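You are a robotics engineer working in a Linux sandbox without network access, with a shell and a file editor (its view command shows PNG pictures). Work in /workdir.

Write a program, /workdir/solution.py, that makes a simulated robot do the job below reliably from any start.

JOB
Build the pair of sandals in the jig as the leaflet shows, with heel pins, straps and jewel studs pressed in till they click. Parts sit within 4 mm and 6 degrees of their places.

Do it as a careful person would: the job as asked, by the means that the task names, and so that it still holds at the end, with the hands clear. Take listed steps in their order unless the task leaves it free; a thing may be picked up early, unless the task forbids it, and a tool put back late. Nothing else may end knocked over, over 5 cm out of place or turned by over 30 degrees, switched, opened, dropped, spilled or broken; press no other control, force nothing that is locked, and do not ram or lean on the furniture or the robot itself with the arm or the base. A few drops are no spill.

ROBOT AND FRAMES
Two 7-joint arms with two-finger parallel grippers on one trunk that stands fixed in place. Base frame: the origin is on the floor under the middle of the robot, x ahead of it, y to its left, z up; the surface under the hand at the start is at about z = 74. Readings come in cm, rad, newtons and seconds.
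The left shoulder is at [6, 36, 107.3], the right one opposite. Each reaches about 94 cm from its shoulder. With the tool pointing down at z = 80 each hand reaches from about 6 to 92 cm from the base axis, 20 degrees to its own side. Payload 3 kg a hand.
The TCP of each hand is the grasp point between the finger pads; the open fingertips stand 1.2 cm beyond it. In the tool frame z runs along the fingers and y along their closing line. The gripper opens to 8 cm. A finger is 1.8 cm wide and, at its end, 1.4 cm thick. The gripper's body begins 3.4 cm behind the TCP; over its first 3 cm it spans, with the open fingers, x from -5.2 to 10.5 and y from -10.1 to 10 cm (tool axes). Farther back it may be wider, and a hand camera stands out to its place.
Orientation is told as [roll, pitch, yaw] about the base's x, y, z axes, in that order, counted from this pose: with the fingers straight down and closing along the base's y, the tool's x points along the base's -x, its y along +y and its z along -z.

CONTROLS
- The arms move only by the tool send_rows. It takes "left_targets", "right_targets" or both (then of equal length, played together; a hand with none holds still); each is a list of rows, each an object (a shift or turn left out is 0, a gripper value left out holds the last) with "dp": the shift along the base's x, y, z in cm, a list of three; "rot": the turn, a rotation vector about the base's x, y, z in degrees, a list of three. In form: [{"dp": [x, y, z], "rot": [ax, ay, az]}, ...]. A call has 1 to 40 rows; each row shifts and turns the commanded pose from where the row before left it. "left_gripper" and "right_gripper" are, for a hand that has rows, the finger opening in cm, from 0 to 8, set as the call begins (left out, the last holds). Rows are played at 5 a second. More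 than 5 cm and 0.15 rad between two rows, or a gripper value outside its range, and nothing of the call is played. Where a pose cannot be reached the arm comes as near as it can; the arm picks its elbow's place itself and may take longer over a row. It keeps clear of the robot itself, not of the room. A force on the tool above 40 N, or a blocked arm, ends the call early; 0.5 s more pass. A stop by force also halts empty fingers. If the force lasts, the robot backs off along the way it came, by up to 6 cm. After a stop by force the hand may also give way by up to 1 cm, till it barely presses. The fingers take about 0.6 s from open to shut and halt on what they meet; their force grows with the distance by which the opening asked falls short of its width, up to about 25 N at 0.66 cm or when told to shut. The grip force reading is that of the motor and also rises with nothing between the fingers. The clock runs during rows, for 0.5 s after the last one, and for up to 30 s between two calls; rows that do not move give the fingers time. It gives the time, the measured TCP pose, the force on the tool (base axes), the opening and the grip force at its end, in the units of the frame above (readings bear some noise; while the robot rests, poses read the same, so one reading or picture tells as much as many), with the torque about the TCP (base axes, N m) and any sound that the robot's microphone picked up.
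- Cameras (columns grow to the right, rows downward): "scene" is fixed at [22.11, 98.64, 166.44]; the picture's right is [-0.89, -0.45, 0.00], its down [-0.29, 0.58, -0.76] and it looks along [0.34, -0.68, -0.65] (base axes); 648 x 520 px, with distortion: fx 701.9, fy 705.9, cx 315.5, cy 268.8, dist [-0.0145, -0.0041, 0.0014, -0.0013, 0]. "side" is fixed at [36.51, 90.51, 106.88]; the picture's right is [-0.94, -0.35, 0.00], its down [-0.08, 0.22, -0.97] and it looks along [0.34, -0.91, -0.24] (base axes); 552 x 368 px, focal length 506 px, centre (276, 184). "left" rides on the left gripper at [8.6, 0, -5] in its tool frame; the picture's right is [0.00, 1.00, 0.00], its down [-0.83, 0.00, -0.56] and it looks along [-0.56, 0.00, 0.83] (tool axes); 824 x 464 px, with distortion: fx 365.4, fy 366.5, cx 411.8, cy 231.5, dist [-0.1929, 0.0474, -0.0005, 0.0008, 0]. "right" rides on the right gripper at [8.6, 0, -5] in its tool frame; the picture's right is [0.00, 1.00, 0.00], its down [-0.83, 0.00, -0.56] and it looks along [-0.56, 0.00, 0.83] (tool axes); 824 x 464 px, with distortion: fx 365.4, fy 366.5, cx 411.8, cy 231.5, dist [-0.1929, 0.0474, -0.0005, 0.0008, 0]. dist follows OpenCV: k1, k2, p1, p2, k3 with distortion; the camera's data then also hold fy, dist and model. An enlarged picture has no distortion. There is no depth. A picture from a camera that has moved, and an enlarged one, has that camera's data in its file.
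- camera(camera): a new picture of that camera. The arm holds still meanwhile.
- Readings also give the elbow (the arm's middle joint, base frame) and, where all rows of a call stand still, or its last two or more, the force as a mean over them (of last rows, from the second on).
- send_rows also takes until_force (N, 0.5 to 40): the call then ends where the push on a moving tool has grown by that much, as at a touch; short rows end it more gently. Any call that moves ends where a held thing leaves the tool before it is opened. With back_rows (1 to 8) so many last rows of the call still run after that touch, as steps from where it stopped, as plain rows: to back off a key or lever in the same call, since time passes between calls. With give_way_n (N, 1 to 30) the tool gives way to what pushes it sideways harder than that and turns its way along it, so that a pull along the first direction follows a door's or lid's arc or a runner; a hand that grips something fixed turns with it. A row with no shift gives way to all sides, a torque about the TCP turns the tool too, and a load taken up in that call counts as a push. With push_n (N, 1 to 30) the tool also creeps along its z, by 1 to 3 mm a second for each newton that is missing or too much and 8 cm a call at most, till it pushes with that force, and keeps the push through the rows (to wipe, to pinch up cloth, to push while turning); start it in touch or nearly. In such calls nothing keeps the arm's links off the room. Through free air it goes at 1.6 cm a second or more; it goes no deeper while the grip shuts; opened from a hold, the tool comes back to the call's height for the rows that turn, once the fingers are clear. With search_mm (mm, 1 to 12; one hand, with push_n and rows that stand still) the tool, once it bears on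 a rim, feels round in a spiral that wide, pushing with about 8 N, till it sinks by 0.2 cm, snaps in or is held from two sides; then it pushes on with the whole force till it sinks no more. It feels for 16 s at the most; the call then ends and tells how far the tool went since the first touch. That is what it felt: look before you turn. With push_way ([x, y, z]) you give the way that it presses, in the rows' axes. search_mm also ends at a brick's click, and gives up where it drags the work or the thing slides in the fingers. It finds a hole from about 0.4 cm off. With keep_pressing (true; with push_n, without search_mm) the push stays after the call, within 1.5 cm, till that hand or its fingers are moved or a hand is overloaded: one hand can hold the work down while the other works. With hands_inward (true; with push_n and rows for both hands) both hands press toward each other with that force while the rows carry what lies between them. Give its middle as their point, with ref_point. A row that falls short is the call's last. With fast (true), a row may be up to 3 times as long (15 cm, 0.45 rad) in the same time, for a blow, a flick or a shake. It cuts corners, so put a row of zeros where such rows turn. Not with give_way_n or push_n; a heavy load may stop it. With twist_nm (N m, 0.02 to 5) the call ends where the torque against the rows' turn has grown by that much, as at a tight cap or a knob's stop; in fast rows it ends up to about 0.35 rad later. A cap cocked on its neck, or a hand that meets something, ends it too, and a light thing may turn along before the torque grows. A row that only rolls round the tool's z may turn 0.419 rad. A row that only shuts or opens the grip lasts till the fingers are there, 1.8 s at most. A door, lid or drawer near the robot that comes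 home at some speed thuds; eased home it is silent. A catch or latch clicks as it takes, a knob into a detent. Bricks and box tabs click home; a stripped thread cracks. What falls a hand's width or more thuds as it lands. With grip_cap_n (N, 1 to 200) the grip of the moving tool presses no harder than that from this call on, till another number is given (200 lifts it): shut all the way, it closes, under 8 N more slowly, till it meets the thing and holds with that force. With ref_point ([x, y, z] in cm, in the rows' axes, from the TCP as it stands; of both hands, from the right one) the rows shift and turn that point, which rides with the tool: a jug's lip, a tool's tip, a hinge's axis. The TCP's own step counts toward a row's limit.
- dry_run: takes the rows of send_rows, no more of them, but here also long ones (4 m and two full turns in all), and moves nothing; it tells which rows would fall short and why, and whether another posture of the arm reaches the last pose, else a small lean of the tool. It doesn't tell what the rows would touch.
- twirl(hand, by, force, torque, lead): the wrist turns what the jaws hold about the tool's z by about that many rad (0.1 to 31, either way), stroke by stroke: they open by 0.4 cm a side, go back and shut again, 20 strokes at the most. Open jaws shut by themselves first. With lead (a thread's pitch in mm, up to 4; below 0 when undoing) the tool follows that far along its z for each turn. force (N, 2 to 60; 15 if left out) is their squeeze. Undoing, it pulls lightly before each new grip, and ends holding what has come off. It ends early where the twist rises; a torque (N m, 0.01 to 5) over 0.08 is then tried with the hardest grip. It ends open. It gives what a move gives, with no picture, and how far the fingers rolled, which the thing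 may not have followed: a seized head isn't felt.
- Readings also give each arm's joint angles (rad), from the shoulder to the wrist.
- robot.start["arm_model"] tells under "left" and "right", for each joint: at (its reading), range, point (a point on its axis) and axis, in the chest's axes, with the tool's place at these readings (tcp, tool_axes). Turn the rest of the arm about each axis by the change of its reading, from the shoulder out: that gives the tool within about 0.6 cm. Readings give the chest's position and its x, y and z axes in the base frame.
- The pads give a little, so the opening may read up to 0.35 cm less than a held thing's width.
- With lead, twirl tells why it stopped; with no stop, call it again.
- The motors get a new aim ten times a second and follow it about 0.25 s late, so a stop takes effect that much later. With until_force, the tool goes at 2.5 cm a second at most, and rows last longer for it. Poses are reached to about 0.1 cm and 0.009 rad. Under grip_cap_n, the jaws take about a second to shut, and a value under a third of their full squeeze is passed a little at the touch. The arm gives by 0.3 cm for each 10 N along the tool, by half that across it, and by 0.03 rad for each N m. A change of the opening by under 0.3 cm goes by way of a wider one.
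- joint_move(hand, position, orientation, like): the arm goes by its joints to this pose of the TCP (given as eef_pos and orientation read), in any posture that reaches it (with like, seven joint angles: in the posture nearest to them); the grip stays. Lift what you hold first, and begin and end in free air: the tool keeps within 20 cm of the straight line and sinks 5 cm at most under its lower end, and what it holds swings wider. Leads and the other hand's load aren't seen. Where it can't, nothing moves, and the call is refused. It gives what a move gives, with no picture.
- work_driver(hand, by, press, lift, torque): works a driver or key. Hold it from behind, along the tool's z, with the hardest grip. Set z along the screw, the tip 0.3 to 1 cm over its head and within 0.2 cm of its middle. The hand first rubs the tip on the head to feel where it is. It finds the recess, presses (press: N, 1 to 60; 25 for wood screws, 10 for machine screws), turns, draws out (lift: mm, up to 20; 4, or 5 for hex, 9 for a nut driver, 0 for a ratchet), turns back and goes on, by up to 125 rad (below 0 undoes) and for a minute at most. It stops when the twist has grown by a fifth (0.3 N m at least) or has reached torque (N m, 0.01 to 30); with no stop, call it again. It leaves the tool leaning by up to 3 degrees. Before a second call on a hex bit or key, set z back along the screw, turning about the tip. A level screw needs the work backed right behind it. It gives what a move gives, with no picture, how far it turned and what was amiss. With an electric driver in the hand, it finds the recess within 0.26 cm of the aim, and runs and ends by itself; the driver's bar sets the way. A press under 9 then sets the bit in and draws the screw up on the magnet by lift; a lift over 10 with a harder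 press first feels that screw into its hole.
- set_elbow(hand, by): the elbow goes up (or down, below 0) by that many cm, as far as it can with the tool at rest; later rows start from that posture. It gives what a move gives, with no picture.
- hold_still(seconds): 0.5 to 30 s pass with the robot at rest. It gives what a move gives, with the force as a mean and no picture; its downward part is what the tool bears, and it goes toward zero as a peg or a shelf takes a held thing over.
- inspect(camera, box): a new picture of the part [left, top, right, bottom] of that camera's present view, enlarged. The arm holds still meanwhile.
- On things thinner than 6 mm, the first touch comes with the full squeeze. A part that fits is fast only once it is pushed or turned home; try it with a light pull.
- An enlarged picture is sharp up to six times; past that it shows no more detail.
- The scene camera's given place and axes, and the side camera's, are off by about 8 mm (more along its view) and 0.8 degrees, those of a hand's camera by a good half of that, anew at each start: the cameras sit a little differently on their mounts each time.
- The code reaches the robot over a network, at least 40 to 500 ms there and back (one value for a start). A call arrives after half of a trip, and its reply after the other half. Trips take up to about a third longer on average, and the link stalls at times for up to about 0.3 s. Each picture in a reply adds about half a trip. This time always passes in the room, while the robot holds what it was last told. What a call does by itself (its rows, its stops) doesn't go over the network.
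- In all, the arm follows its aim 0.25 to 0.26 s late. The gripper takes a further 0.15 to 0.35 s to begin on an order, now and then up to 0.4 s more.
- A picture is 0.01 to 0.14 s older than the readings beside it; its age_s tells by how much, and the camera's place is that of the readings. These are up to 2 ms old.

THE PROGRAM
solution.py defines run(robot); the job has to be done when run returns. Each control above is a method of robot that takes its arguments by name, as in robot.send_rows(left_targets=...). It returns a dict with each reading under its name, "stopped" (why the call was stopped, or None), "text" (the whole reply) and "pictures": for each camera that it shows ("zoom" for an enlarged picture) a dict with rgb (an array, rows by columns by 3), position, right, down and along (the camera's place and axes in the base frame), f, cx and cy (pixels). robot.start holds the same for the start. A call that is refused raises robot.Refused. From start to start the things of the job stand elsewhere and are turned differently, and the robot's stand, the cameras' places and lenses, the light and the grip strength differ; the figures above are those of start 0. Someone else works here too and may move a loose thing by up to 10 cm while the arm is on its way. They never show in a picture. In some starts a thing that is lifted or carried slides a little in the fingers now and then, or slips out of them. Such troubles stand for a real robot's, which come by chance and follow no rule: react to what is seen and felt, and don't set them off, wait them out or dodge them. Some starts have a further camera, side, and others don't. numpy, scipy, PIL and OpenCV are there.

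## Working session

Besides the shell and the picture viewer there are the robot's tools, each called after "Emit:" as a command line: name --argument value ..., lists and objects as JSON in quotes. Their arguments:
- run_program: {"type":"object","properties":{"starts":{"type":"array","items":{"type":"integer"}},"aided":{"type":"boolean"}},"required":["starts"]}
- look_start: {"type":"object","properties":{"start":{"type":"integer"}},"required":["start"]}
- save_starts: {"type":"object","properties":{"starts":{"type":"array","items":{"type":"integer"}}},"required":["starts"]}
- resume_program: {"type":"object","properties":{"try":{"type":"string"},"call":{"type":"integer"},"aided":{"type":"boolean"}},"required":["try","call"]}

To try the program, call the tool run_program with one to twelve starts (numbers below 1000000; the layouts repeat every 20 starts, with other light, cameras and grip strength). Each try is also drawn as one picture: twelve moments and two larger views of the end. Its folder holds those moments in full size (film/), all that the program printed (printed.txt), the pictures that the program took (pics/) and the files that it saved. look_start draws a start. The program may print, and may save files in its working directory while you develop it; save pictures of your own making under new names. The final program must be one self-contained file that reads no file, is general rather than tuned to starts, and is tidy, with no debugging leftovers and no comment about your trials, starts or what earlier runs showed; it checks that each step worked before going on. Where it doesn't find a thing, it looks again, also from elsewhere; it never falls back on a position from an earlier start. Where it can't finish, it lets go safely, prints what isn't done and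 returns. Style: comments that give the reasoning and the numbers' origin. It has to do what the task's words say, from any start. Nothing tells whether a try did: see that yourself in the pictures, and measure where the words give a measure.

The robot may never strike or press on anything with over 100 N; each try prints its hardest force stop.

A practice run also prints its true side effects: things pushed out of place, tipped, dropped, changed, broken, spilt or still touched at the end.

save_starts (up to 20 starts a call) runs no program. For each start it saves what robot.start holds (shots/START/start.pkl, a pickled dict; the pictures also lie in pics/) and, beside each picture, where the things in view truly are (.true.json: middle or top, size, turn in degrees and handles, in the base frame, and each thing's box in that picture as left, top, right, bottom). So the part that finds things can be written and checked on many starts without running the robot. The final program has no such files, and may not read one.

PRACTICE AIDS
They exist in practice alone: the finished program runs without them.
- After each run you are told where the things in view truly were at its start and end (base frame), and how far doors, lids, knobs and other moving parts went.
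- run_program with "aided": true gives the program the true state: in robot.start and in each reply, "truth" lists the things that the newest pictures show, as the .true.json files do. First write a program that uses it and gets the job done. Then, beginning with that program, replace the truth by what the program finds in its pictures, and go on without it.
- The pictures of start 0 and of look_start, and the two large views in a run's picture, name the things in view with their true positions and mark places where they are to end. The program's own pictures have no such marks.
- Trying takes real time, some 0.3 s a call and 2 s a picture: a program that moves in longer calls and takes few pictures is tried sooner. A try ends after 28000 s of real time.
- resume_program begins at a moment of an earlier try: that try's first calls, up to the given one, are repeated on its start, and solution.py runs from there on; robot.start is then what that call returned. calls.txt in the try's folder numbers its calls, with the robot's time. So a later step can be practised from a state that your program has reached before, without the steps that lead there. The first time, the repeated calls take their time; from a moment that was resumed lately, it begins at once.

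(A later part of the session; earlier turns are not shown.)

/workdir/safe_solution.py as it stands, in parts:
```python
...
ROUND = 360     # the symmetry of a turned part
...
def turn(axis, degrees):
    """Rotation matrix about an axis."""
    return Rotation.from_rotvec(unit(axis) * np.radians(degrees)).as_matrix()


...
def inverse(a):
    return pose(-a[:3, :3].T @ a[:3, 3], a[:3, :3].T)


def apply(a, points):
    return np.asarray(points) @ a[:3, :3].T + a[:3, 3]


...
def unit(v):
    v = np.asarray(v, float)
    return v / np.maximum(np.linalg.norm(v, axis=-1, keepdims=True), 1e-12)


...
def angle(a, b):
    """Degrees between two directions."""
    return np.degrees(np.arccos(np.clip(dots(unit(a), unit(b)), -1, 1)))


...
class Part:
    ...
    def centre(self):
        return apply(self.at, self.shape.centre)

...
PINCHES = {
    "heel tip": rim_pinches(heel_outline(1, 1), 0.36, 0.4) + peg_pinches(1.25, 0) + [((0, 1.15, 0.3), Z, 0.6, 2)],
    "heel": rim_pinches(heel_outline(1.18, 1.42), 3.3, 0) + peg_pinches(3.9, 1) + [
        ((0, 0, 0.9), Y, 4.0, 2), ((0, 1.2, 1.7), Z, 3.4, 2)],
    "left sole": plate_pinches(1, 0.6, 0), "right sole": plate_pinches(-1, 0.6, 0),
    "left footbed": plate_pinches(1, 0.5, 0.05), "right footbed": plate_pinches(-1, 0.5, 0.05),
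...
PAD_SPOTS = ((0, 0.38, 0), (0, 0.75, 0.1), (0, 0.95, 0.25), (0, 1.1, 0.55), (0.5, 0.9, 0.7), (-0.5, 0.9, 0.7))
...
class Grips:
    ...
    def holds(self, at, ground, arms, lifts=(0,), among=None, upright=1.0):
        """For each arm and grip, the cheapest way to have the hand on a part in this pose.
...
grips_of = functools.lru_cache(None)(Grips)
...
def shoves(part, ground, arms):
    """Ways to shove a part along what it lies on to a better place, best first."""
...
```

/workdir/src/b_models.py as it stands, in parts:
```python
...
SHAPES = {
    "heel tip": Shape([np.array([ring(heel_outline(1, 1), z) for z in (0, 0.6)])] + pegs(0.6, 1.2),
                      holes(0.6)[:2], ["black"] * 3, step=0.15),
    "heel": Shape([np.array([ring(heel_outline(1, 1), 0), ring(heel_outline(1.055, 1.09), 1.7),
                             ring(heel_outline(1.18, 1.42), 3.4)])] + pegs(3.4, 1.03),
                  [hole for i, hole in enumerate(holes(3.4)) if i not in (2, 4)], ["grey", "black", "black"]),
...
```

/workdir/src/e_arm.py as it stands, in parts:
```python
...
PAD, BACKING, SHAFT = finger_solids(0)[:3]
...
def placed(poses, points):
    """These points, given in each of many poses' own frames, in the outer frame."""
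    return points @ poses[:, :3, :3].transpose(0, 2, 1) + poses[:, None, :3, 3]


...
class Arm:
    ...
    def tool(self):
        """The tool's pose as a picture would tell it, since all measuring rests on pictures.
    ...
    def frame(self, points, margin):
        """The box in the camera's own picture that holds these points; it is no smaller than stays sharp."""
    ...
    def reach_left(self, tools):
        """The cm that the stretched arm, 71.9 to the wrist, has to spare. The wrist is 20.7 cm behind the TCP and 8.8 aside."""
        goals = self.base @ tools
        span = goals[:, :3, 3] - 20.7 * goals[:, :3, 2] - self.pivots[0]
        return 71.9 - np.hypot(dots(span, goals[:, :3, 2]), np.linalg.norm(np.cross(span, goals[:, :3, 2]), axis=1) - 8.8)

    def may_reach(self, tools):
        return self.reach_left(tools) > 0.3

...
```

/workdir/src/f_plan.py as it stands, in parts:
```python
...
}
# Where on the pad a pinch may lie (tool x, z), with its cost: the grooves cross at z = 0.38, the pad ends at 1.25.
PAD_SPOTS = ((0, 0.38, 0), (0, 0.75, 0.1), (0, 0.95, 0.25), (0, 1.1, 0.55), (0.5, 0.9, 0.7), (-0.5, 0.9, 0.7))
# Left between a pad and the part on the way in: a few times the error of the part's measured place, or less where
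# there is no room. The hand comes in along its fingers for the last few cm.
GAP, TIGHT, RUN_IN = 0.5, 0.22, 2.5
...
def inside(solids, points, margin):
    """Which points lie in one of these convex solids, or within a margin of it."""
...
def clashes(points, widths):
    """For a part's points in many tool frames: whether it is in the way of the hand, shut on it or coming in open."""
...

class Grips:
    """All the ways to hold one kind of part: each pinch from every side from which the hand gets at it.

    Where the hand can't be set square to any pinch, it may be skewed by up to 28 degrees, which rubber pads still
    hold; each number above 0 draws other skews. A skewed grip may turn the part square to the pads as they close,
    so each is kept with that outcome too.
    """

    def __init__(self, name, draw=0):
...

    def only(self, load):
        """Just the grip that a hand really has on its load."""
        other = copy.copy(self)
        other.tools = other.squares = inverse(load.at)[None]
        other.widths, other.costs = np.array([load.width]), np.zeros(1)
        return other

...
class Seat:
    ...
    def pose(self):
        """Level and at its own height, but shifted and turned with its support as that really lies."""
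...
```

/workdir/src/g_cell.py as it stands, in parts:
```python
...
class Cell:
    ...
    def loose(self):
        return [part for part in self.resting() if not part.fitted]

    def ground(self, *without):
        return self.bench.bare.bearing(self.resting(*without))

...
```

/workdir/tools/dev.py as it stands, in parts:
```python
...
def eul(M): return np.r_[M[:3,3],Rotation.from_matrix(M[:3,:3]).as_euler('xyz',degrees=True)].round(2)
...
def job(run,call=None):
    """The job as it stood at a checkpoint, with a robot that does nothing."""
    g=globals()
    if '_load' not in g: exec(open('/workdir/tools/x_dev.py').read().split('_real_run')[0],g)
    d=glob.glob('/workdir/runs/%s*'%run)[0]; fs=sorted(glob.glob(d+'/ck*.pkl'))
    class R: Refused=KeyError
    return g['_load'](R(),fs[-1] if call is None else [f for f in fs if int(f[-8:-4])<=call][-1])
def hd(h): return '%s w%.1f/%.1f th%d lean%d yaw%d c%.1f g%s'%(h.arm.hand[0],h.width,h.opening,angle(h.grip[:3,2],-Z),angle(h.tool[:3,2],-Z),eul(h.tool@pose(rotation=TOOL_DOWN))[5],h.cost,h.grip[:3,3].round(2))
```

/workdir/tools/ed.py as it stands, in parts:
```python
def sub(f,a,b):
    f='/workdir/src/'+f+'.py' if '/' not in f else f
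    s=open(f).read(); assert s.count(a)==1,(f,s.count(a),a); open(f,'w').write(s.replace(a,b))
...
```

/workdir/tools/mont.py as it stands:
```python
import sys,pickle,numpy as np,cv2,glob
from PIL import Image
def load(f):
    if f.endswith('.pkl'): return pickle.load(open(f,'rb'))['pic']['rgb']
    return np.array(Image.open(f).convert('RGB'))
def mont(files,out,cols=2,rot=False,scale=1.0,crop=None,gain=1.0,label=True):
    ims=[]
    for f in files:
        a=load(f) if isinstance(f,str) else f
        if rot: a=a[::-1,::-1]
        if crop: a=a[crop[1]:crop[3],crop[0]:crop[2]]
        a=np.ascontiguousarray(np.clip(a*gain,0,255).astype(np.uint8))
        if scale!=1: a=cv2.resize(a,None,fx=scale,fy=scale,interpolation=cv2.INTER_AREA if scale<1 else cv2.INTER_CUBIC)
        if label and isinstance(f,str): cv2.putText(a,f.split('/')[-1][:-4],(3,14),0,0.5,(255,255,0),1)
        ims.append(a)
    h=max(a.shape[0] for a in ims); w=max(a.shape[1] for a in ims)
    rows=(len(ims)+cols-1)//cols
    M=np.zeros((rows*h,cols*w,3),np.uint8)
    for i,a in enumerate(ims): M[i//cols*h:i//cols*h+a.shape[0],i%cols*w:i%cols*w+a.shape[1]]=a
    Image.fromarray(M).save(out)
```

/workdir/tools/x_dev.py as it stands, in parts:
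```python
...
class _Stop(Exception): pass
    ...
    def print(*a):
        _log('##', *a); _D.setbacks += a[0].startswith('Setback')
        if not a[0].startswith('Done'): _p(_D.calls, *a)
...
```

```bash
cd /workdir/tools; ls; ls ../view | head -50 | tr '\n' ' '; grep -n "def put_up" -A16 ../src/d_search.py; grep -n "def find_leaflet" -A16 ../src/d_search.py
```

```text
ba.py
build.py
code1.py
dev.py
e_prec.py
ed.py
fin.py
grid.py
lg.sh
m_big.py
m_small.py
m_small2.py
mont.py
ov.py
sfit.py
st_h.py
st_ins.py
st_seat.py
t1.py
t2.py
t3.py
t_a.py
t_bm.py
t_c.py
t_cal.py
t_cast.py
t_clut.py
t_clut2.py
t_col.py
t_col2.py
t_dbg.py
t_det.py
t_g.py
t_ik.py
t_joint.py
t_leaf.py
t_map.py
t_off.py
t_one.py
t_opt.py
t_plan.py
t_prof.py
t_reach.py
t_s.py
t_sh.py
t_shove.py
t_show.py
t_why.py
truth.py
x_dev.py
x_survey.py
xlib.py
a.png b.png c.png cal.pkl found0.pkl found1.pkl found10.pkl found11.pkl found12.pkl found13.pkl found14.pkl found15.pkl found16.pkl found17.pkl found18.pkl found19.pkl found2.pkl found22.pkl found23.pkl found25.pkl found3.pkl found32.pkl found4.pkl found5.pkl found6.pkl found7.pkl found8.pkl found9.pkl offs.pkl scenes0.png scenes1.png scenes2.png scenes3.png scenes4.png vol.pkl world0.pkl world1.pkl world10.pkl world11.pkl world12.pkl world13.pkl world14.pkl world15.pkl world16.pkl world17.pkl world18.pkl world19.pkl world2.pkl world3.pkl world4.pkl 344:    def put_up(self, stand):
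345-        self.clutter = CLUTTER + [stand]
346-        self.triangles, self.bare = mesh(JIG + WOOD + self.clutter), Ground(JIG + STEEL + WOOD + self.clutter)
347-        self.solid = Ground(JIG + BOARDS + RESTS + self.clutter)        # less the holders, whose holes a part may stand in
348-
349-    def find_leaflet(self, views):
350-        """The leaflet behind the jig isn't fixed to the racks; till it is found it is taken to be wider."""
351-        known = slack((0.7, 0.7, 0.01), (0.01, 0.01, 2))
352-        at, score, _ = max((fit(LEAFLET, pose((0, y, 0)), views, NARROWING[:5], known, [mesh(WOOD)])
353-                            for y in np.arange(-4.8, 5, 1.2)), key=lambda found: found[1])
354-        if score > 0.4:        # where it really stands it scores 0.6 to 0.8
355-            self.put_up(apply(at, leaflet(-21.3, 21.3, 0.4)))
356-
357-    def missing(self):
358-        return list((collections.Counter(KIT) - collections.Counter(part.name for part in self.parts)).elements())
359-
360-    def others(self, *parts):
349:    def find_leaflet(self, views):
350-        """The leaflet behind the jig isn't fixed to the racks; till it is found it is taken to be wider."""
351-        known = slack((0.7, 0.7, 0.01), (0.01, 0.01, 2))
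352-        at, score, _ = max((fit(LEAFLET, pose((0, y, 0)), views, NARROWING[:5], known, [mesh(WOOD)])
353-                            for y in np.arange(-4.8, 5, 1.2)), key=lambda found: found[1])
354-        if score > 0.4:        # where it really stands it scores 0.6 to 0.8
355-            self.put_up(apply(at, leaflet(-21.3, 21.3, 0.4)))
356-
357-    def missing(self):
358-        return list((collections.Counter(KIT) - collections.Counter(part.name for part in self.parts)).elements())
359-
360-    def others(self, *parts):
361-        return [p for p in self.parts if p not in parts]
362-
363-    def blockers(self, parts, near):
364-        """Triangles of the fixed things, and of those parts that are close enough to hide this point.
365-
```

```bash
cd /workdir/tools; cat t_opt.py; cat t_why.py | head -40; cat t_plan.py | head -40
```

```text
from dev import *
import dev
class R: start=ld('/workdir/shots/0/start.pkl'); Refused=KeyError
dev.find_bench=lambda *a:(pose(),1)
for s in map(int,sys.argv[1:]):
    j=Job(R); j.bench=B=world(s)
    for a in j.arms: a.base=pose((52.6,Y0[s%20],74))
    for p in B.parts:
        l=settled(p.name,p.at,B.bare)
        if l is not None and angle(l[2,:3],p.at[2,:3])<(20 if p.name=='stud' else 5) and abs(l[2,3]-p.at[2,3])<.3: p.at=l
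    for p in B.parts:
        G=grips_of(p.name); g=j.ground(p); picks=G.holds(p.at,g,j.arms); b=min([h.cost+G.costs[h.number] for h in picks.values()],default=99)
        if b>4.5 or len(picks)<3:
            t=time.time()
            print('L%d'%s,p.name,p.centre().round(1),'yaw',int(eul(p.at)[5]),'tilt',int(angle(p.at[:3,2],Z)),len(picks),'%.1f'%b, 'bare:',len(G.holds(p.at,B.bare,j.arms)))
            for draws in ([0],[1,2,3,4]):
                for c,pl,goal in distinct([o for d in draws for o in j.options(p,None,d)])[:2]:
                    print('      ',draws[0],'%.1f'%c,hd(pl.pick),'sk%d'%angle(pl.pick.grip[:3,1],pl.pick.square[:3,1]),'reach %.1f'%pl.pick.arm.reach_left(pl.pick.tool[None])[0],flush=True)
            print('      %.0fs'%(time.time()-t))
from dev import *
class R: start=ld('/workdir/shots/0/start.pkl')
for s,name,xy in eval(sys.argv[1]):
    B=world(s); L=Link(R); arms=[Arm(L,h,pose((52.6,Y0[s%20],74))) for h in HANDS]
    p=min([p for p in B.parts if p.name==name],key=lambda p:np.linalg.norm(p.centre()[:2]-xy))
    l=settled(p.name,p.at,B.bare)
    if l is not None: p.at=l
    print('L',s,name,eul(p.at),'leaf y',B.clutter[-1][0,:,1].round(1),'x',B.clutter[-1][0,:,0].round(1))
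    arm=arms[0 if xy[1]>0 else 1]
    for sk in (False,True):
        G=grips_of(name,sk); parts=np.array([p.at@sp for sp in spins(G.shape,15)])
        T=(parts[:,None]@G.tools).reshape(-1,4,4); N=np.tile(np.arange(len(G.tools)),len(parts)); W=G.widths[N]+2*TIGHT
        lean,roll=angle(T[:,:3,2],-Z),np.abs(90-angle(T[:,:3,1],Z))
        k=(lean<85); T,W,lean,roll=T[k],W[k],lean[k],roll[k]
        tab=headroom(BARE_TABLE,T,W)>=0; T,W,lean,roll=T[tab],W[tab],lean[tab],roll[tab]
        fr=finger_room(B.bare,T,W); hr=headroom(B.bare,T,W); hr2=headroom(B.bare,T@pose(-2.5*Z),W); mr=arm.may_reach(T)
        J,ok=arm.postures(T); spare=np.minimum(J-arm.limits[0],arm.limits[1]-J); wr=arm.wrist_room(J,B.bare)
        c=dict(fingers=fr>=0,body=hr>=0,runin=hr2>=0,may=mr,ik=ok,spare=spare.min(1)>.08,wrist=wr>.7,lean=(lean<70)&(roll<50))
        print('  skew',sk,len(T),{k:int(v.sum()) for k,v in c.items()})
        print('     all but',{k:int(np.all([v for q,v in c.items() if q!=k],0).sum()) for k in c}, 'all but body+runin',int(np.all([v for q,v in c.items() if q not in('body','runin')],0).sum()),'all but reach',int(np.all([v for q,v in c.items() if q not in('may','ik','spare')],0).sum()))
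        g=T@inverse(arm.base)[:0].T if 0 else arm.base@T; span=g[:,:3,3]-20.7*g[:,:3,2]-arm.pivots[0]; d=np.hypot(dots(span,g[:,:3,2]),np.linalg.norm(np.cross(span,g[:,:3,2]),axis=1)-8.8)
        free=np.nonzero(c['body']&c['runin'])[0]
        for i in free[np.argsort(d[free])][:4]: print('       free: d %.1f lean %d roll %d w %.1f ik %s spare %.2f(j%d) wrist %.1f'%(d[i],lean[i],roll[i],W[i],ok[i],spare[i].min(),spare[i].argmin()+1,wr[i]),'back dir',(-T[i,:3,2]).round(2),'x',T[i,:3,0].round(2))
from dev import *
class R: start=ld('/workdir/shots/0/start.pkl')
def desc(h):
    g=h.grip; return '%s w%.1f/%.1f th%d lean%d c%.1f'%(h.arm.hand[0],h.width,h.opening,angle(g[:3,2],-Z),angle(h.tool[:3,2],-Z),h.cost)
def dp(pl): return '%.1f %s -> %s'%(pl.cost,desc(pl.pick),desc(pl.put)) if pl else 'NONE'
best=lambda ps:min(ps,key=lambda p:p.cost,default=None)
for s in map(int,sys.argv[1:]):
    print('---',s)
    B=Bench(); B.put_up(leaflet(-21.4,21.4)); B.parts=[Part(*p) for p in ld('/workdir/view/found%d.pkl'%s)]
    for p in B.parts:
        l=settled(p.name,p.at,B.bare)
        if l is not None and angle(l[2,:3],p.at[2,:3])<(20 if p.name=='stud' else 5): p.at=l
    L=Link(R); arms=[Arm(L,h,pose((52.6,Y0[s%20],74))) for h in HANDS]; seats=[]
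    for st in STEPS:
        for side in HANDS: seats.append(Seat(st,side,seats))
    onjig=lambda q:not q.fitted and ((np.abs(q.points()[:,1])<11)&(q.points()[:,0]<22)&(q.points()[:,0]>-4)).any()
    for seat in seats:
        c=[p for p in B.parts if p.name==seat.name and not p.fitted]
        if not c: p=Part(seat.name,seat.pose()); B.parts.append(p); print(seat,'missing')
        else:
            p=max(c,key=lambda p:p.centre()[1]*SIDE[seat.side]); t=time.time(); G=grips_of(p.name)
            g=B.bare.bearing([q for q in B.others(p) if (not onjig(q) if not onjig(p) else not q.fitted)])
            picks=G.holds(p.at,g,arms); g2=B.bare.bearing([q for q in B.others(p) if not onjig(q)])
            puts=G.holds(seat.pose(),g2,arms,seat.step.lifts,upright=3); pl=best(G.plans(picks,puts)); t1=time.time()-t
            line='%-13s %s t%d n%d/%d %.1fs '%(p.name,p.centre().round()[:2].astype(int),angle(p.at[:3,2],Z),len(picks),len(puts),t1)+dp(pl)+(' lift %.2f'%((pl.put.tool@inverse(pl.put.grip))[2,3]-seat.pose()[2,3]) if pl else '')
            if not pl or pl.cost>4 or onjig(p):
                t=time.time(); tp={}
                for a in arms:
                    am=np.array([h.number for h in G.cheapest(picks,a,50)],int)
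                    if len(am): tp.update(table_holds(p,g2,a,am))
                line+='\n      table '+dp(best(G.plans(picks,tp)))+' %.1fs'%(time.time()-t)
            if not pl or pl.cost>4:
                t=time.time(); line+='\n      hand '+dp(best(G.handovers(picks,puts,*arms,g2)+G.handovers(picks,puts,*arms[::-1],g2)))+' %.1fs'%(time.time()-t)
            if not pl or pl.cost>2.5 or s==0: print(line,flush=True)
        p.at=seat.pose(); p.fitted=True; seat.part=p
```

```bash
cd /workdir/tools; export OMP_NUM_THREADS=1 PYTHONPATH=$PYTHONPATH:/workdir/tools; cat > t3.py <<'E'
from dev import *
def contacts(name,h):
    best=min(PINCHES[name],key=lambda q:abs(apply(inverse(h.square),np.array(q[0]))[1])+abs(abs(np.array(q[1])@h.square[:3,1])-1)*10+min(np.hypot(*(apply(inverse(h.square),np.array(q[0]))[[0,2]]-s[:2])) for s in PAD_SPOTS))
    return best[2],apply(inverse(h.grip),np.array(best[0])+np.outer([1,-1],best[1])*best[2]/2)
def show(run,call,name,near,draws=range(13),sh=True):
    j=job(run,call)
    p=min([q for q in j.loose() if q.name==name],key=lambda q:np.linalg.norm(q.centre()[:2]-near)); print(run,name,eul(p.at))
    O=[]; g=j.ground(p)
    for d in draws:
        G=grips_of(name,d); O+=[(h.cost+G.costs[h.number],d,h) for h in G.holds(p.at,g,j.arms).values()]
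    O.sort(key=lambda o:o[0]); print(len(O))
    for c,d,h in O[:10]:
        w,cs=contacts(name,h)
        print('  %.1f d%d'%(c,d),hd(h),'pw%.1f skew%d'%(w,angle(h.grip[:3,1],h.square[:3,1])),cs[:,[0,2]].round(2).tolist(),'reach %.1f'%h.arm.reach_left(h.tool[None])[0])
    if sh:
        t=time.time(); s=shoves(p,g,j.arms); print('%.1fs'%(time.time()-t),[(round(x.cost,1),x.travel.round(1),x.opening,eul(x.start)) for x in s[:3]])
if __name__=='__main__':
    show('027_start137',156,'heel tip',(39,-25))
    show('023_start65',100,'heel tip',(42,30))
    show('027_start138',146,'heel tip',(42,30))
    show('024_start67',494,'tall strap',(42,-30),range(5))
E
python t3.py
```

```text
027_start137 heel tip [ 38.88 -25.4   -0.     0.04  -0.12 159.92]
14
  6.8 d4 r w3.5/4.5 th49 lean49 yaw-133 c4.7 g[-0.06  0.92  1.96] pw3.0 skew21 [[-0.39, 0.71], [0.39, 1.49]] reach 0.8
  6.9 d1 r w3.9/4.9 th49 lean49 yaw-139 c4.9 g[-0.01  0.8   1.84] pw3.0 skew24 [[-0.47, 0.55], [0.47, 1.35]] reach 0.9
  7.1 d1 r w3.6/4.6 th49 lean49 yaw-139 c4.8 g[-0.09  0.96  1.93] pw3.0 skew24 [[-0.47, 0.7], [0.47, 1.5]] reach 0.9
  7.3 d8 r w3.0/4.0 th54 lean54 yaw-125 c5.1 g[0.23 0.39 2.18] pw3.0 skew19 [[-0.73, 0.45], [-0.27, 1.35]] reach 1.3
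  7.3 d5 r w3.0/4.0 th55 lean55 yaw-131 c4.9 g[0.22 0.4  2.17] pw3.0 skew22 [[-0.81, 0.41], [-0.19, 1.39]] reach 1.5
  7.4 d11 r w3.0/4.0 th52 lean51 yaw-141 c4.6 g[0.16 0.37 2.2 ] pw3.0 skew27 [[-0.98, 0.38], [-0.02, 1.42]] reach 1.5
  7.4 d4 r w3.8/4.8 th49 lean49 yaw-133 c5.5 g[0.04 0.76 1.87] pw3.0 skew21 [[-0.39, 0.56], [0.39, 1.34]] reach 0.8
  7.4 d1 r w3.0/4.0 th49 lean49 yaw-139 c4.9 g[0.07 0.37 2.21] pw3.0 skew24 [[-0.97, 0.5], [-0.03, 1.3]] reach 0.8
  7.6 d10 r w3.8/4.8 th45 lean45 yaw-141 c5.4 g[-0.02  0.77  1.88] pw3.0 skew26 [[-0.55, 0.56], [0.55, 1.34]] reach 0.7
  7.8 d10 r w3.6/4.6 th45 lean45 yaw-141 c5.4 g[-0.11  0.93  1.97] pw3.0 skew26 [[-0.55, 0.71], [0.55, 1.49]] reach 0.7
23.2s []
023_start65 heel tip [41.8  29.7  -0.04  0.09  0.06 51.75]
12
  6.9 d5 l w3.6/4.6 th46 lean46 yaw136 c5.7 g[-0.59  0.77  1.94] pw3.0 skew8 [[-0.11, 1.28], [0.11, 0.92]] reach 1.0
  7.4 d7 l w3.6/4.6 th48 lean48 yaw147 c6.2 g[-0.39  0.78  1.97] pw3.0 skew8 [[0.11, 1.28], [-0.11, 0.92]] reach 1.0
  7.6 d7 l w3.8/4.8 th48 lean48 yaw147 c6.7 g[-0.27  0.68  1.88] pw3.0 skew8 [[0.11, 1.13], [-0.11, 0.77]] reach 0.8
  8.0 d3 l w4.1/5.1 th52 lean52 yaw155 c6.9 g[-0.33  0.7   1.83] pw3.0 skew11 [[0.22, 1.15], [-0.22, 0.75]] reach 1.0
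  8.1 d3 l w3.9/4.9 th52 lean52 yaw155 c6.6 g[-0.22  0.85  1.92] pw3.0 skew11 [[0.22, 1.3], [-0.22, 0.9]] reach 1.1
  8.4 d2 l w3.3/4.3 th47 lean46 yaw152 c7.1 g[0.1  0.83 1.99] pw3.0 skew8 [[0.18, 1.21], [-0.18, 0.99]] reach 0.4
  8.4 d10 l w3.6/4.6 th47 lean47 yaw131 c7.0 g[-0.48  0.33  2.17] pw3.0 skew8 [[-0.68, 1.01], [-0.32, 0.79]] reach 0.4
  8.8 d2 l w3.8/4.8 th47 lean46 yaw152 c7.8 g[-0.17  0.68  1.9 ] pw3.0 skew8 [[0.18, 1.06], [-0.18, 0.84]] reach 0.4
  9.1 d3 l w3.0/4.0 th52 lean52 yaw155 c7.5 g[-0.07  0.41  2.19] pw3.0 skew11 [[-0.28, 1.1], [-0.72, 0.7]] reach 0.8
  9.2 d11 l w3.4/4.4 th52 lean52 yaw162 c7.6 g[0.13 0.91 1.9 ] pw3.0 skew14 [[0.33, 1.25], [-0.33, 0.95]] reach 0.8
26.3s [(np.float64(8.4), array([-8.,  0.,  0.]), 8, array([ 40.88,  33.89,   2.34, 178.24, -31.92,  13.37])), (np.float64(8.7), array([-7.5,  2.7,  0. ]), 8, array([ 41.34,  33.53,   2.07, 174.87, -37.83,  10.72])), (np.float64(9.9), array([-4.,  0.,  0.]), 8, array([ 40.56,  33.34,   1.99, 173.05, -37.2 ,  21.42]))]
027_start138 heel tip [41.21 28.09  0.03  0.05  0.09 34.34]
11
  7.4 d6 l w1.0/2.0 th51 lean51 yaw143 c4.1 g[-1.89  0.63  2.02] pw0.6 skew16 [[-0.07, 1.05], [0.07, 1.15]] reach 2.7
  7.7 d5 l w3.7/4.7 th38 lean38 yaw132 c6.0 g[-0.79  0.5   2.03] pw3.0 skew16 [[0.16, 1.49], [-0.16, 0.71]] reach 0.8
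  7.8 d5 l w3.7/4.7 th38 lean38 yaw132 c6.3 g[-0.75  0.42  1.92] pw3.0 skew16 [[0.16, 1.34], [-0.16, 0.56]] reach 0.7
  8.0 d10 l w0.6/1.6 th55 lean55 yaw150 c4.7 g[-1.43  0.41  2.27] pw0.6 skew13 [[-0.54, 0.84], [-0.46, 0.96]] reach 2.4
  8.1 d4 l w3.3/4.3 th40 lean40 yaw134 c6.5 g[-0.58  0.6   2.06] pw3.0 skew14 [[0.21, 1.4], [-0.21, 0.8]] reach 0.3
  8.2 d3 l w0.6/1.6 th52 lean51 yaw137 c4.5 g[-1.5   0.31  2.29] pw0.6 skew19 [[-0.59, 0.85], [-0.41, 0.95]] reach 2.3
  8.3 d3 l w0.6/1.6 th43 lean43 yaw141 c4.7 g[-1.57  0.67  2.15] pw0.6 skew19 [[-0.09, 1.05], [0.09, 1.15]] reach 1.9
  8.3 d1 l w3.6/4.6 th42 lean41 yaw139 c6.4 g[-0.76  0.53  2.04] pw3.0 skew18 [[0.3, 1.46], [-0.3, 0.74]] reach 0.8
  8.8 d8 l w3.4/4.4 th45 lean45 yaw129 c7.4 g[-0.58  0.69  1.99] pw3.0 skew11 [[0.09, 1.38], [-0.09, 0.82]] reach 0.5
  9.2 d1 l w4.3/5.3 th42 lean41 yaw139 c7.2 g[-0.48  0.87  1.58] pw3.0 skew18 [[0.8, 1.26], [0.2, 0.54]] reach 0.6
20.8s [(np.float64(14.4), array([-3.1, -2.6,  0. ]), 8, array([  41.65,   35.1 ,    2.2 , -176.95,  -40.26,    2.84])), (np.float64(15.3), array([-3.8, -1.4,  0. ]), 8, array([ 41.15,  34.41,   1.96, 174.43, -37.85,  23.91]))]
024_start67 tall strap [ 41.31 -30.54   1.     0.12   0.09 154.51]
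2723
  4.8 d1 r w2.5/3.5 th37 lean37 yaw-114 c1.9 g[0.33 3.01 4.15] pw2.4 skew19 [[0.02, 0.54], [-0.02, 1.36]] reach 2.1
  4.9 d3 r w3.1/4.1 th48 lean48 yaw-131 c2.2 g[-0.35 -0.62  5.1 ] pw2.4 skew26 [[0.23, 1.44], [-0.23, 0.46]] reach 2.2
  4.9 d3 r w3.1/4.1 th41 lean41 yaw54 c2.1 g[0.46 0.44 5.17] pw2.4 skew27 [[0.17, 0.41], [-0.17, 1.49]] reach 2.1
  4.9 d1 r w2.5/3.5 th43 lean43 yaw-114 c2.0 g[-0.32 -3.1   4.09] pw2.4 skew19 [[-0.02, 1.36], [0.02, 0.54]] reach 2.4
  4.9 d1 r w2.5/3.5 th35 lean35 yaw-114 c2.0 g[-0.33 -2.98  4.17] pw2.4 skew19 [[-0.02, 1.36], [0.02, 0.54]] reach 2.0
  5.0 d1 r w2.5/3.5 th45 lean45 yaw-114 c2.0 g[0.33 3.12 4.07] pw2.4 skew19 [[0.02, 0.54], [-0.02, 1.36]] reach 2.5
  5.0 d1 r w2.6/3.6 th43 lean43 yaw-114 c2.7 g[-0.26 -0.58  5.18] pw2.4 skew19 [[-0.02, 1.36], [0.02, 0.54]] reach 1.5
  5.0 d4 r w2.9/3.9 th46 lean46 yaw-123 c2.2 g[-0.4  -0.55  5.14] pw2.4 skew27 [[0.12, 1.5], [-0.12, 0.4]] reach 2.4
  5.0 d4 r w2.5/3.5 th43 lean43 yaw-112 c2.3 g[0.27 3.12 4.1 ] pw2.4 skew16 [[0.04, 0.62], [-0.04, 1.28]] reach 1.9
  5.0 d4 r w2.5/3.5 th43 lean43 yaw-112 c2.3 g[-0.27 -3.13  4.09] pw2.4 skew16 [[-0.04, 1.28], [0.04, 0.62]] reach 1.9
23.3s []
```

```bash
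cd /workdir; cp -r src src_bak7; cat src/a_base.py | sed -n 1,110p; grep -n "draw" src/*.py | grep -v "drawn" | cut -c1-170
```

```text
import collections
import copy
import functools
import itertools

import cv2
import numpy as np
from scipy import ndimage
from scipy.spatial import ConvexHull, cKDTree
from scipy.spatial.transform import Rotation

X, Y, Z = np.eye(3)
HANDS = ("left", "right")
SIDE = {"left": 1, "right": -1}
ROUND = 360     # the symmetry of a turned part


# ---------------------------------------------------------------- poses (4 x 4, cm)

def turn(axis, degrees):
    """Rotation matrix about an axis."""
    return Rotation.from_rotvec(unit(axis) * np.radians(degrees)).as_matrix()


def pose(position=(0, 0, 0), rotation=np.eye(3)):
    result = np.eye(4)
    result[:3, :3], result[:3, 3] = rotation, position
    return result


def inverse(a):
    return pose(-a[:3, :3].T @ a[:3, 3], a[:3, :3].T)


def apply(a, points):
    return np.asarray(points) @ a[:3, :3].T + a[:3, 3]


def shifted(a, by):
    return pose(a[:3, 3] + by, a[:3, :3])


def twisted(a, twist, about):
    """The pose shifted by twist[:3] and turned by the rotation vector twist[3:] about a point."""
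    rotation = Rotation.from_rotvec(twist[3:]).as_matrix()
    return pose(about + twist[:3] - rotation @ about, rotation) @ a


def unit(v):
    v = np.asarray(v, float)
    return v / np.maximum(np.linalg.norm(v, axis=-1, keepdims=True), 1e-12)


def dots(a, b):
    return np.einsum("...i,...i", a, b)


def turn_between(a, b):
    """Rotation vector (rad, outer axes) that takes pose a's axes to pose b's."""
    return Rotation.from_matrix(b[:3, :3] @ a[:3, :3].T).as_rotvec()


def angle(a, b):
    """Degrees between two directions."""
    return np.degrees(np.arccos(np.clip(dots(unit(a), unit(b)), -1, 1)))


def align(a, b):
    """The smallest rotation that takes direction a to direction b."""
    axis = np.cross(a, b)
    if np.linalg.norm(axis) < 1e-9:
        axis = np.cross(a, X if abs(unit(a)[0]) < 0.9 else Y)
    return turn(axis, angle(a, b))


def blend(a, b, share):
    """The pose that lies this share of the straight way from a to b."""
    rotation = Rotation.from_rotvec(turn_between(a, b) * share).as_matrix()
    return pose(a[:3, 3] + (b[:3, 3] - a[:3, 3]) * share, rotation @ a[:3, :3])


# ---------------------------------------------------------------- shapes
# A solid is a stack of rings, an array (rings, corners, 3), closed at both ends.

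def ring(outline, z):
    return np.c_[outline, np.full(len(outline), z)]


def circle(x, y, radius, corners=14):
    a = np.arange(corners) * 2 * np.pi / corners
    return np.c_[x + radius * np.cos(a), y + radius * np.sin(a)]


def rectangle(x0, x1, y0, y1):
    return np.array([[x0, y0], [x1, y0], [x1, y1], [x0, y1]], float)


def box(x0, x1, y0, y1, z0, z1):
    return np.array([ring(rectangle(x0, x1, y0, y1), z) for z in (z0, z1)])


def lathe(x, y, profile, corners=14):
    """A round solid from (radius, z) pairs."""
    return np.array([ring(circle(x, y, r, corners), z) for r, z in profile])


def slab(stations, thickness):
    """A bent plate from rows of x, right edge's y, left edge's y and the underside's z."""
    return np.array([[[x, y0, z], [x, y1, z], [x, y1, z + thickness], [x, y0, z + thickness]]
                     for x, y0, y1, z in stations])
src/d_search.py:157:            # A far view is coarse, and the leaflets' drawings have every colour of the kit.
src/f_plan.py:93:    hold; each number above 0 draws other skews. A skewed grip may turn the part square to the pads as they close,
src/f_plan.py:97:    def __init__(self, name, draw=0):
src/f_plan.py:98:        self.shape, found, skewed = SHAPES[name], [], draw > 0
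src/f_plan.py:99:        ways = 137.5 * np.arange(12 * draw, 12 * draw + 12)       # the golden angle spreads them evenly
src/f_plan.py:106:            turns = np.repeat(np.arange(0, 360, 9) + 3.4 * draw % 9, len(flips))
src/f_plan.py:374:    for grips in (grips_of(part.name, draw) for draw in (0, 1)):
src/i_job.py:131:        for draws in ([0], [1, 2, 3, 4]):
src/i_job.py:132:            for _, plan, goal in distinct([option for draw in draws for option in self.options(part, seat, draw)]):
src/i_job.py:136:                if without and self.options(part, seat, draws[0], without):
src/i_job.py:151:    def options(self, part, seat, draw, without=()):
src/i_job.py:156:        grips, ground = grips_of(part.name, draw), self.ground(part, *without)
src/i_job.py:162:        if seat and not draw:
```

```bash
cd /workdir/tools; export OMP_NUM_THREADS=1 PYTHONPATH=$PYTHONPATH:/workdir/tools; python - <<'E'
from ed import *
sub('a_base','''def inverse(a):''','''def many_poses(positions=(0, 0, 0), rotations=np.eye(3)):
    result = np.tile(np.eye(4), np.broadcast_shapes(np.shape(positions)[:-1], np.shape(rotations)[:-2]) + (1, 1))
    result[..., :3, :3], result[..., :3, 3] = rotations, positions
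    return result


def many_turns(axes, *degrees):
    """Rotation matrices, each made of turns about these axes of the turning frame."""
    return Rotation.from_euler(axes, np.column_stack(degrees), degrees=True).as_matrix()


def inverse(a):''')
sub('f_plan','''# Where on the pad a pinch may lie (tool x, z), with its cost: the grooves cross at z = 0.38, the pad ends at 1.25.
PAD_SPOTS = ((0, 0.38, 0), (0, 0.75, 0.1), (0, 0.95, 0.25), (0, 1.1, 0.55), (0.5, 0.9, 0.7), (-0.5, 0.9, 0.7))
''','''# Where on the pad a pinch may lie (tool x, z): the grooves cross at z = 0.38, the pad ends at 1.25.
PAD_SPOTS = ((0, 0.38), (0, 0.75), (0, 0.95), (0, 1.1), (0.5, 0.9), (-0.5, 0.9))
''')
between('f_plan','class Grips:','    def only(self, load):','''def pinch_frame(point, axis):
    """A pose of the tool with its TCP at a point and its closing line along an axis."""
    first = -Z if abs(axis[2]) < 0.5 else unit(np.cross(axis, Y))
    return pose(point, np.c_[np.cross(axis, first), axis, first])


def spot_cost(shape, x, z):
    """A hold near the pad's edge is less sure, the more so with a long part, whose weight wrings it out."""
    return max(1, shape.radius / 4) * (np.interp(z, (0.38, 0.75, 0.95, 1.1), (0, 0.1, 0.25, 0.55)) + np.abs(x))


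def seen_from(tools, shape):
    """Some 600 of a part's points in each of these tool frames."""
    return placed(np.float32(np.linalg.inv(tools)), np.float32(shape.points[::1 + len(shape.points) // 600]))


def levelled(shape, at):
    """A round part's pose, spun so that its y axis is level."""
    spun = shape.symmetry == ROUND and abs(at[2, 2]) < 0.999
    return at @ pose(rotation=turn(Z, np.degrees(np.arctan2(at[2, 1], at[2, 0])) * spun))


@functools.lru_cache(None)
def square_grips(name):
    """Each of a part's pinches from every side from which the hand gets at it."""
    shape, found, turns = SHAPES[name], [], np.arange(0, 360, 9)
    for point, axis, width, cost in PINCHES[name]:
        flips = (1, -1) if shape.symmetry == 1 or point[1] or axis[2] else (1,)       # else a spin does the same
        for flip, (x, z) in itertools.product(flips, PAD_SPOTS):
            tools = pinch_frame(point, flip * axis) @ many_poses(rotations=many_turns("Y", turns)) @ pose((-x, 0, -z))
            widths, costs = np.full(len(tools), width), cost + spot_cost(shape, x, z) + 0.15 * (turns % 90 > 0)
            found += itertools.compress(zip(tools, widths, costs, tools), ~clashes(seen_from(tools, shape), widths))
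    return Grips(shape, found)


def skewed_grips(part, ground, arms, rounds=40):
    """Grips for a part that lies where the hand can't be set square to any pinch; few fit there, so many are drawn.

    They are skewed by up to 28 degrees, which rubber pads still hold. The skew takes one contact toward the pad's edge,
    so the hand goes on by that much.
    """
    shape, at, random, count, found = part.shape, levelled(part.shape, part.at), np.random.default_rng(0), 30000, []
    pinches = [(pinch_frame(point, flip * axis), *rest) for point, axis, *rest in PINCHES[part.name] for flip in (1, -1)]
    for _ in range(rounds):
        which = random.integers(len(pinches), size=count)
        frames, widths, costs = (np.array(column)[which] for column in zip(*pinches))
        frames = many_poses(rotations=many_turns("Z", 360 / shape.symmetry * random.integers(shape.symmetry, size=count))) @ frames
        before, skew, after, aside, inward = random.random((5, count)) * np.c_[[360, 28, 360, 2, 1]]
        tilts = many_turns("YZY", before, skew, after)
        lead = np.minimum(widths[:, None] / 2 * np.abs(tilts[:, 1]), (0.5, 0, 0.7))
        x, z = (aside - 1) * (0.5 - lead[:, 0]), 1.1 - 0.72 * inward ** 2
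        spots = many_poses(np.c_[-x, 0 * x, lead[:, 2] - z])
        tools = frames @ many_poses(rotations=tilts) @ spots
        there = at @ tools
        kept = np.nonzero((angle(there[:, :3, 2], -Z) < 70) & np.any([arm.may_reach(there) for arm in arms], axis=0))[0]
        for room in (finger_room, headroom):
            kept = kept[room(ground, there[kept], widths[kept] + 2 * TIGHT) >= 0]
        kept = kept[:1500]
        tools, widths, points = fitted_between(tools[kept], widths[kept], shape)
        squares = frames[kept] @ many_poses(rotations=many_turns("Y", before + after)[kept]) @ spots[kept]
        costs = (costs + spot_cost(shape, x, z) + skew / 15)[kept]
        found += itertools.compress(zip(tools, widths, costs, squares), ~clashes(points, widths) & (widths < 7.5))
        if len(found) > 600:
            break
    return Grips(shape, found)


def fitted_between(tools, widths, shape):
    """Skewed pads meet whatever of a part stands out farthest between them: the centred tools, the widths, the points."""
    points = seen_from(tools, shape)
    between = (np.abs(points[..., 1]) < widths[:, None] / 2 + 0.9) & inside([PAD], points * (1, 0, 1) + 0.5 * Y, 0)
    low, high = (way * np.where(between, way * points[..., 1], 0).max(axis=1) for way in (-1, 1))
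    middles = np.outer(low + high, Y) / 2
    return tools @ many_poses(middles), np.maximum(high - low, widths), points - middles[:, None]


class Grips:
    """Ways to hold one kind of part: the tool's pose in the part's frame, the width, a cost, and that pose once more
    as it will be if the part turns square to the pads while they close."""

    def __init__(self, shape, found):
        self.shape = shape
        self.tools, self.squares = (np.reshape([grip[column] for grip in found], (-1, 4, 4)) for column in (0, 3))
        self.widths, self.costs = (np.array([grip[column] for grip in found]) for column in (1, 2))

''')
E
sed -n '/def only/,/parts = np.array/p' ../src/f_plan.py; cat ed.py
```

```text
    def only(self, load):
        """Just the grip that a hand really has on its load."""
        other = copy.copy(self)
        other.tools = other.squares = inverse(load.at)[None]
        other.widths, other.costs = np.array([load.width]), np.zeros(1)
        return other

    def holds(self, at, ground, arms, lifts=(0,), among=None, upright=1.0):
        """For each arm and grip, the cheapest way to have the hand on a part in this pose.

        The part may be held up to a lift above that pose. A leaning hand costs more, by the factor
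        upright, and so does a tight spot.
        """
        if self.shape.symmetry == ROUND:       # so that one of the spins has the closing line level
            at = at @ pose(rotation=turn(Z, np.degrees(np.arctan2(at[2, 1], at[2, 0])) * (abs(at[2, 2]) < 0.999)))
        among = np.arange(len(self.tools)) if among is None else among
        parts = np.array([at @ spin for spin in spins(self.shape)])
def sub(f,a,b):
    f='/workdir/src/'+f+'.py' if '/' not in f else f
    s=open(f).read(); assert s.count(a)==1,(f,s.count(a),a); open(f,'w').write(s.replace(a,b))
def between(f,a,b,new):
    f='/workdir/src/'+f+'.py' if '/' not in f else f
    s=open(f).read(); assert s.count(a)==1,(f,s.count(a),a); i=s.index(a); j=s.index(b,i+len(a)) if b else len(s); open(f,'w').write(s[:i]+new+s[j:])
```

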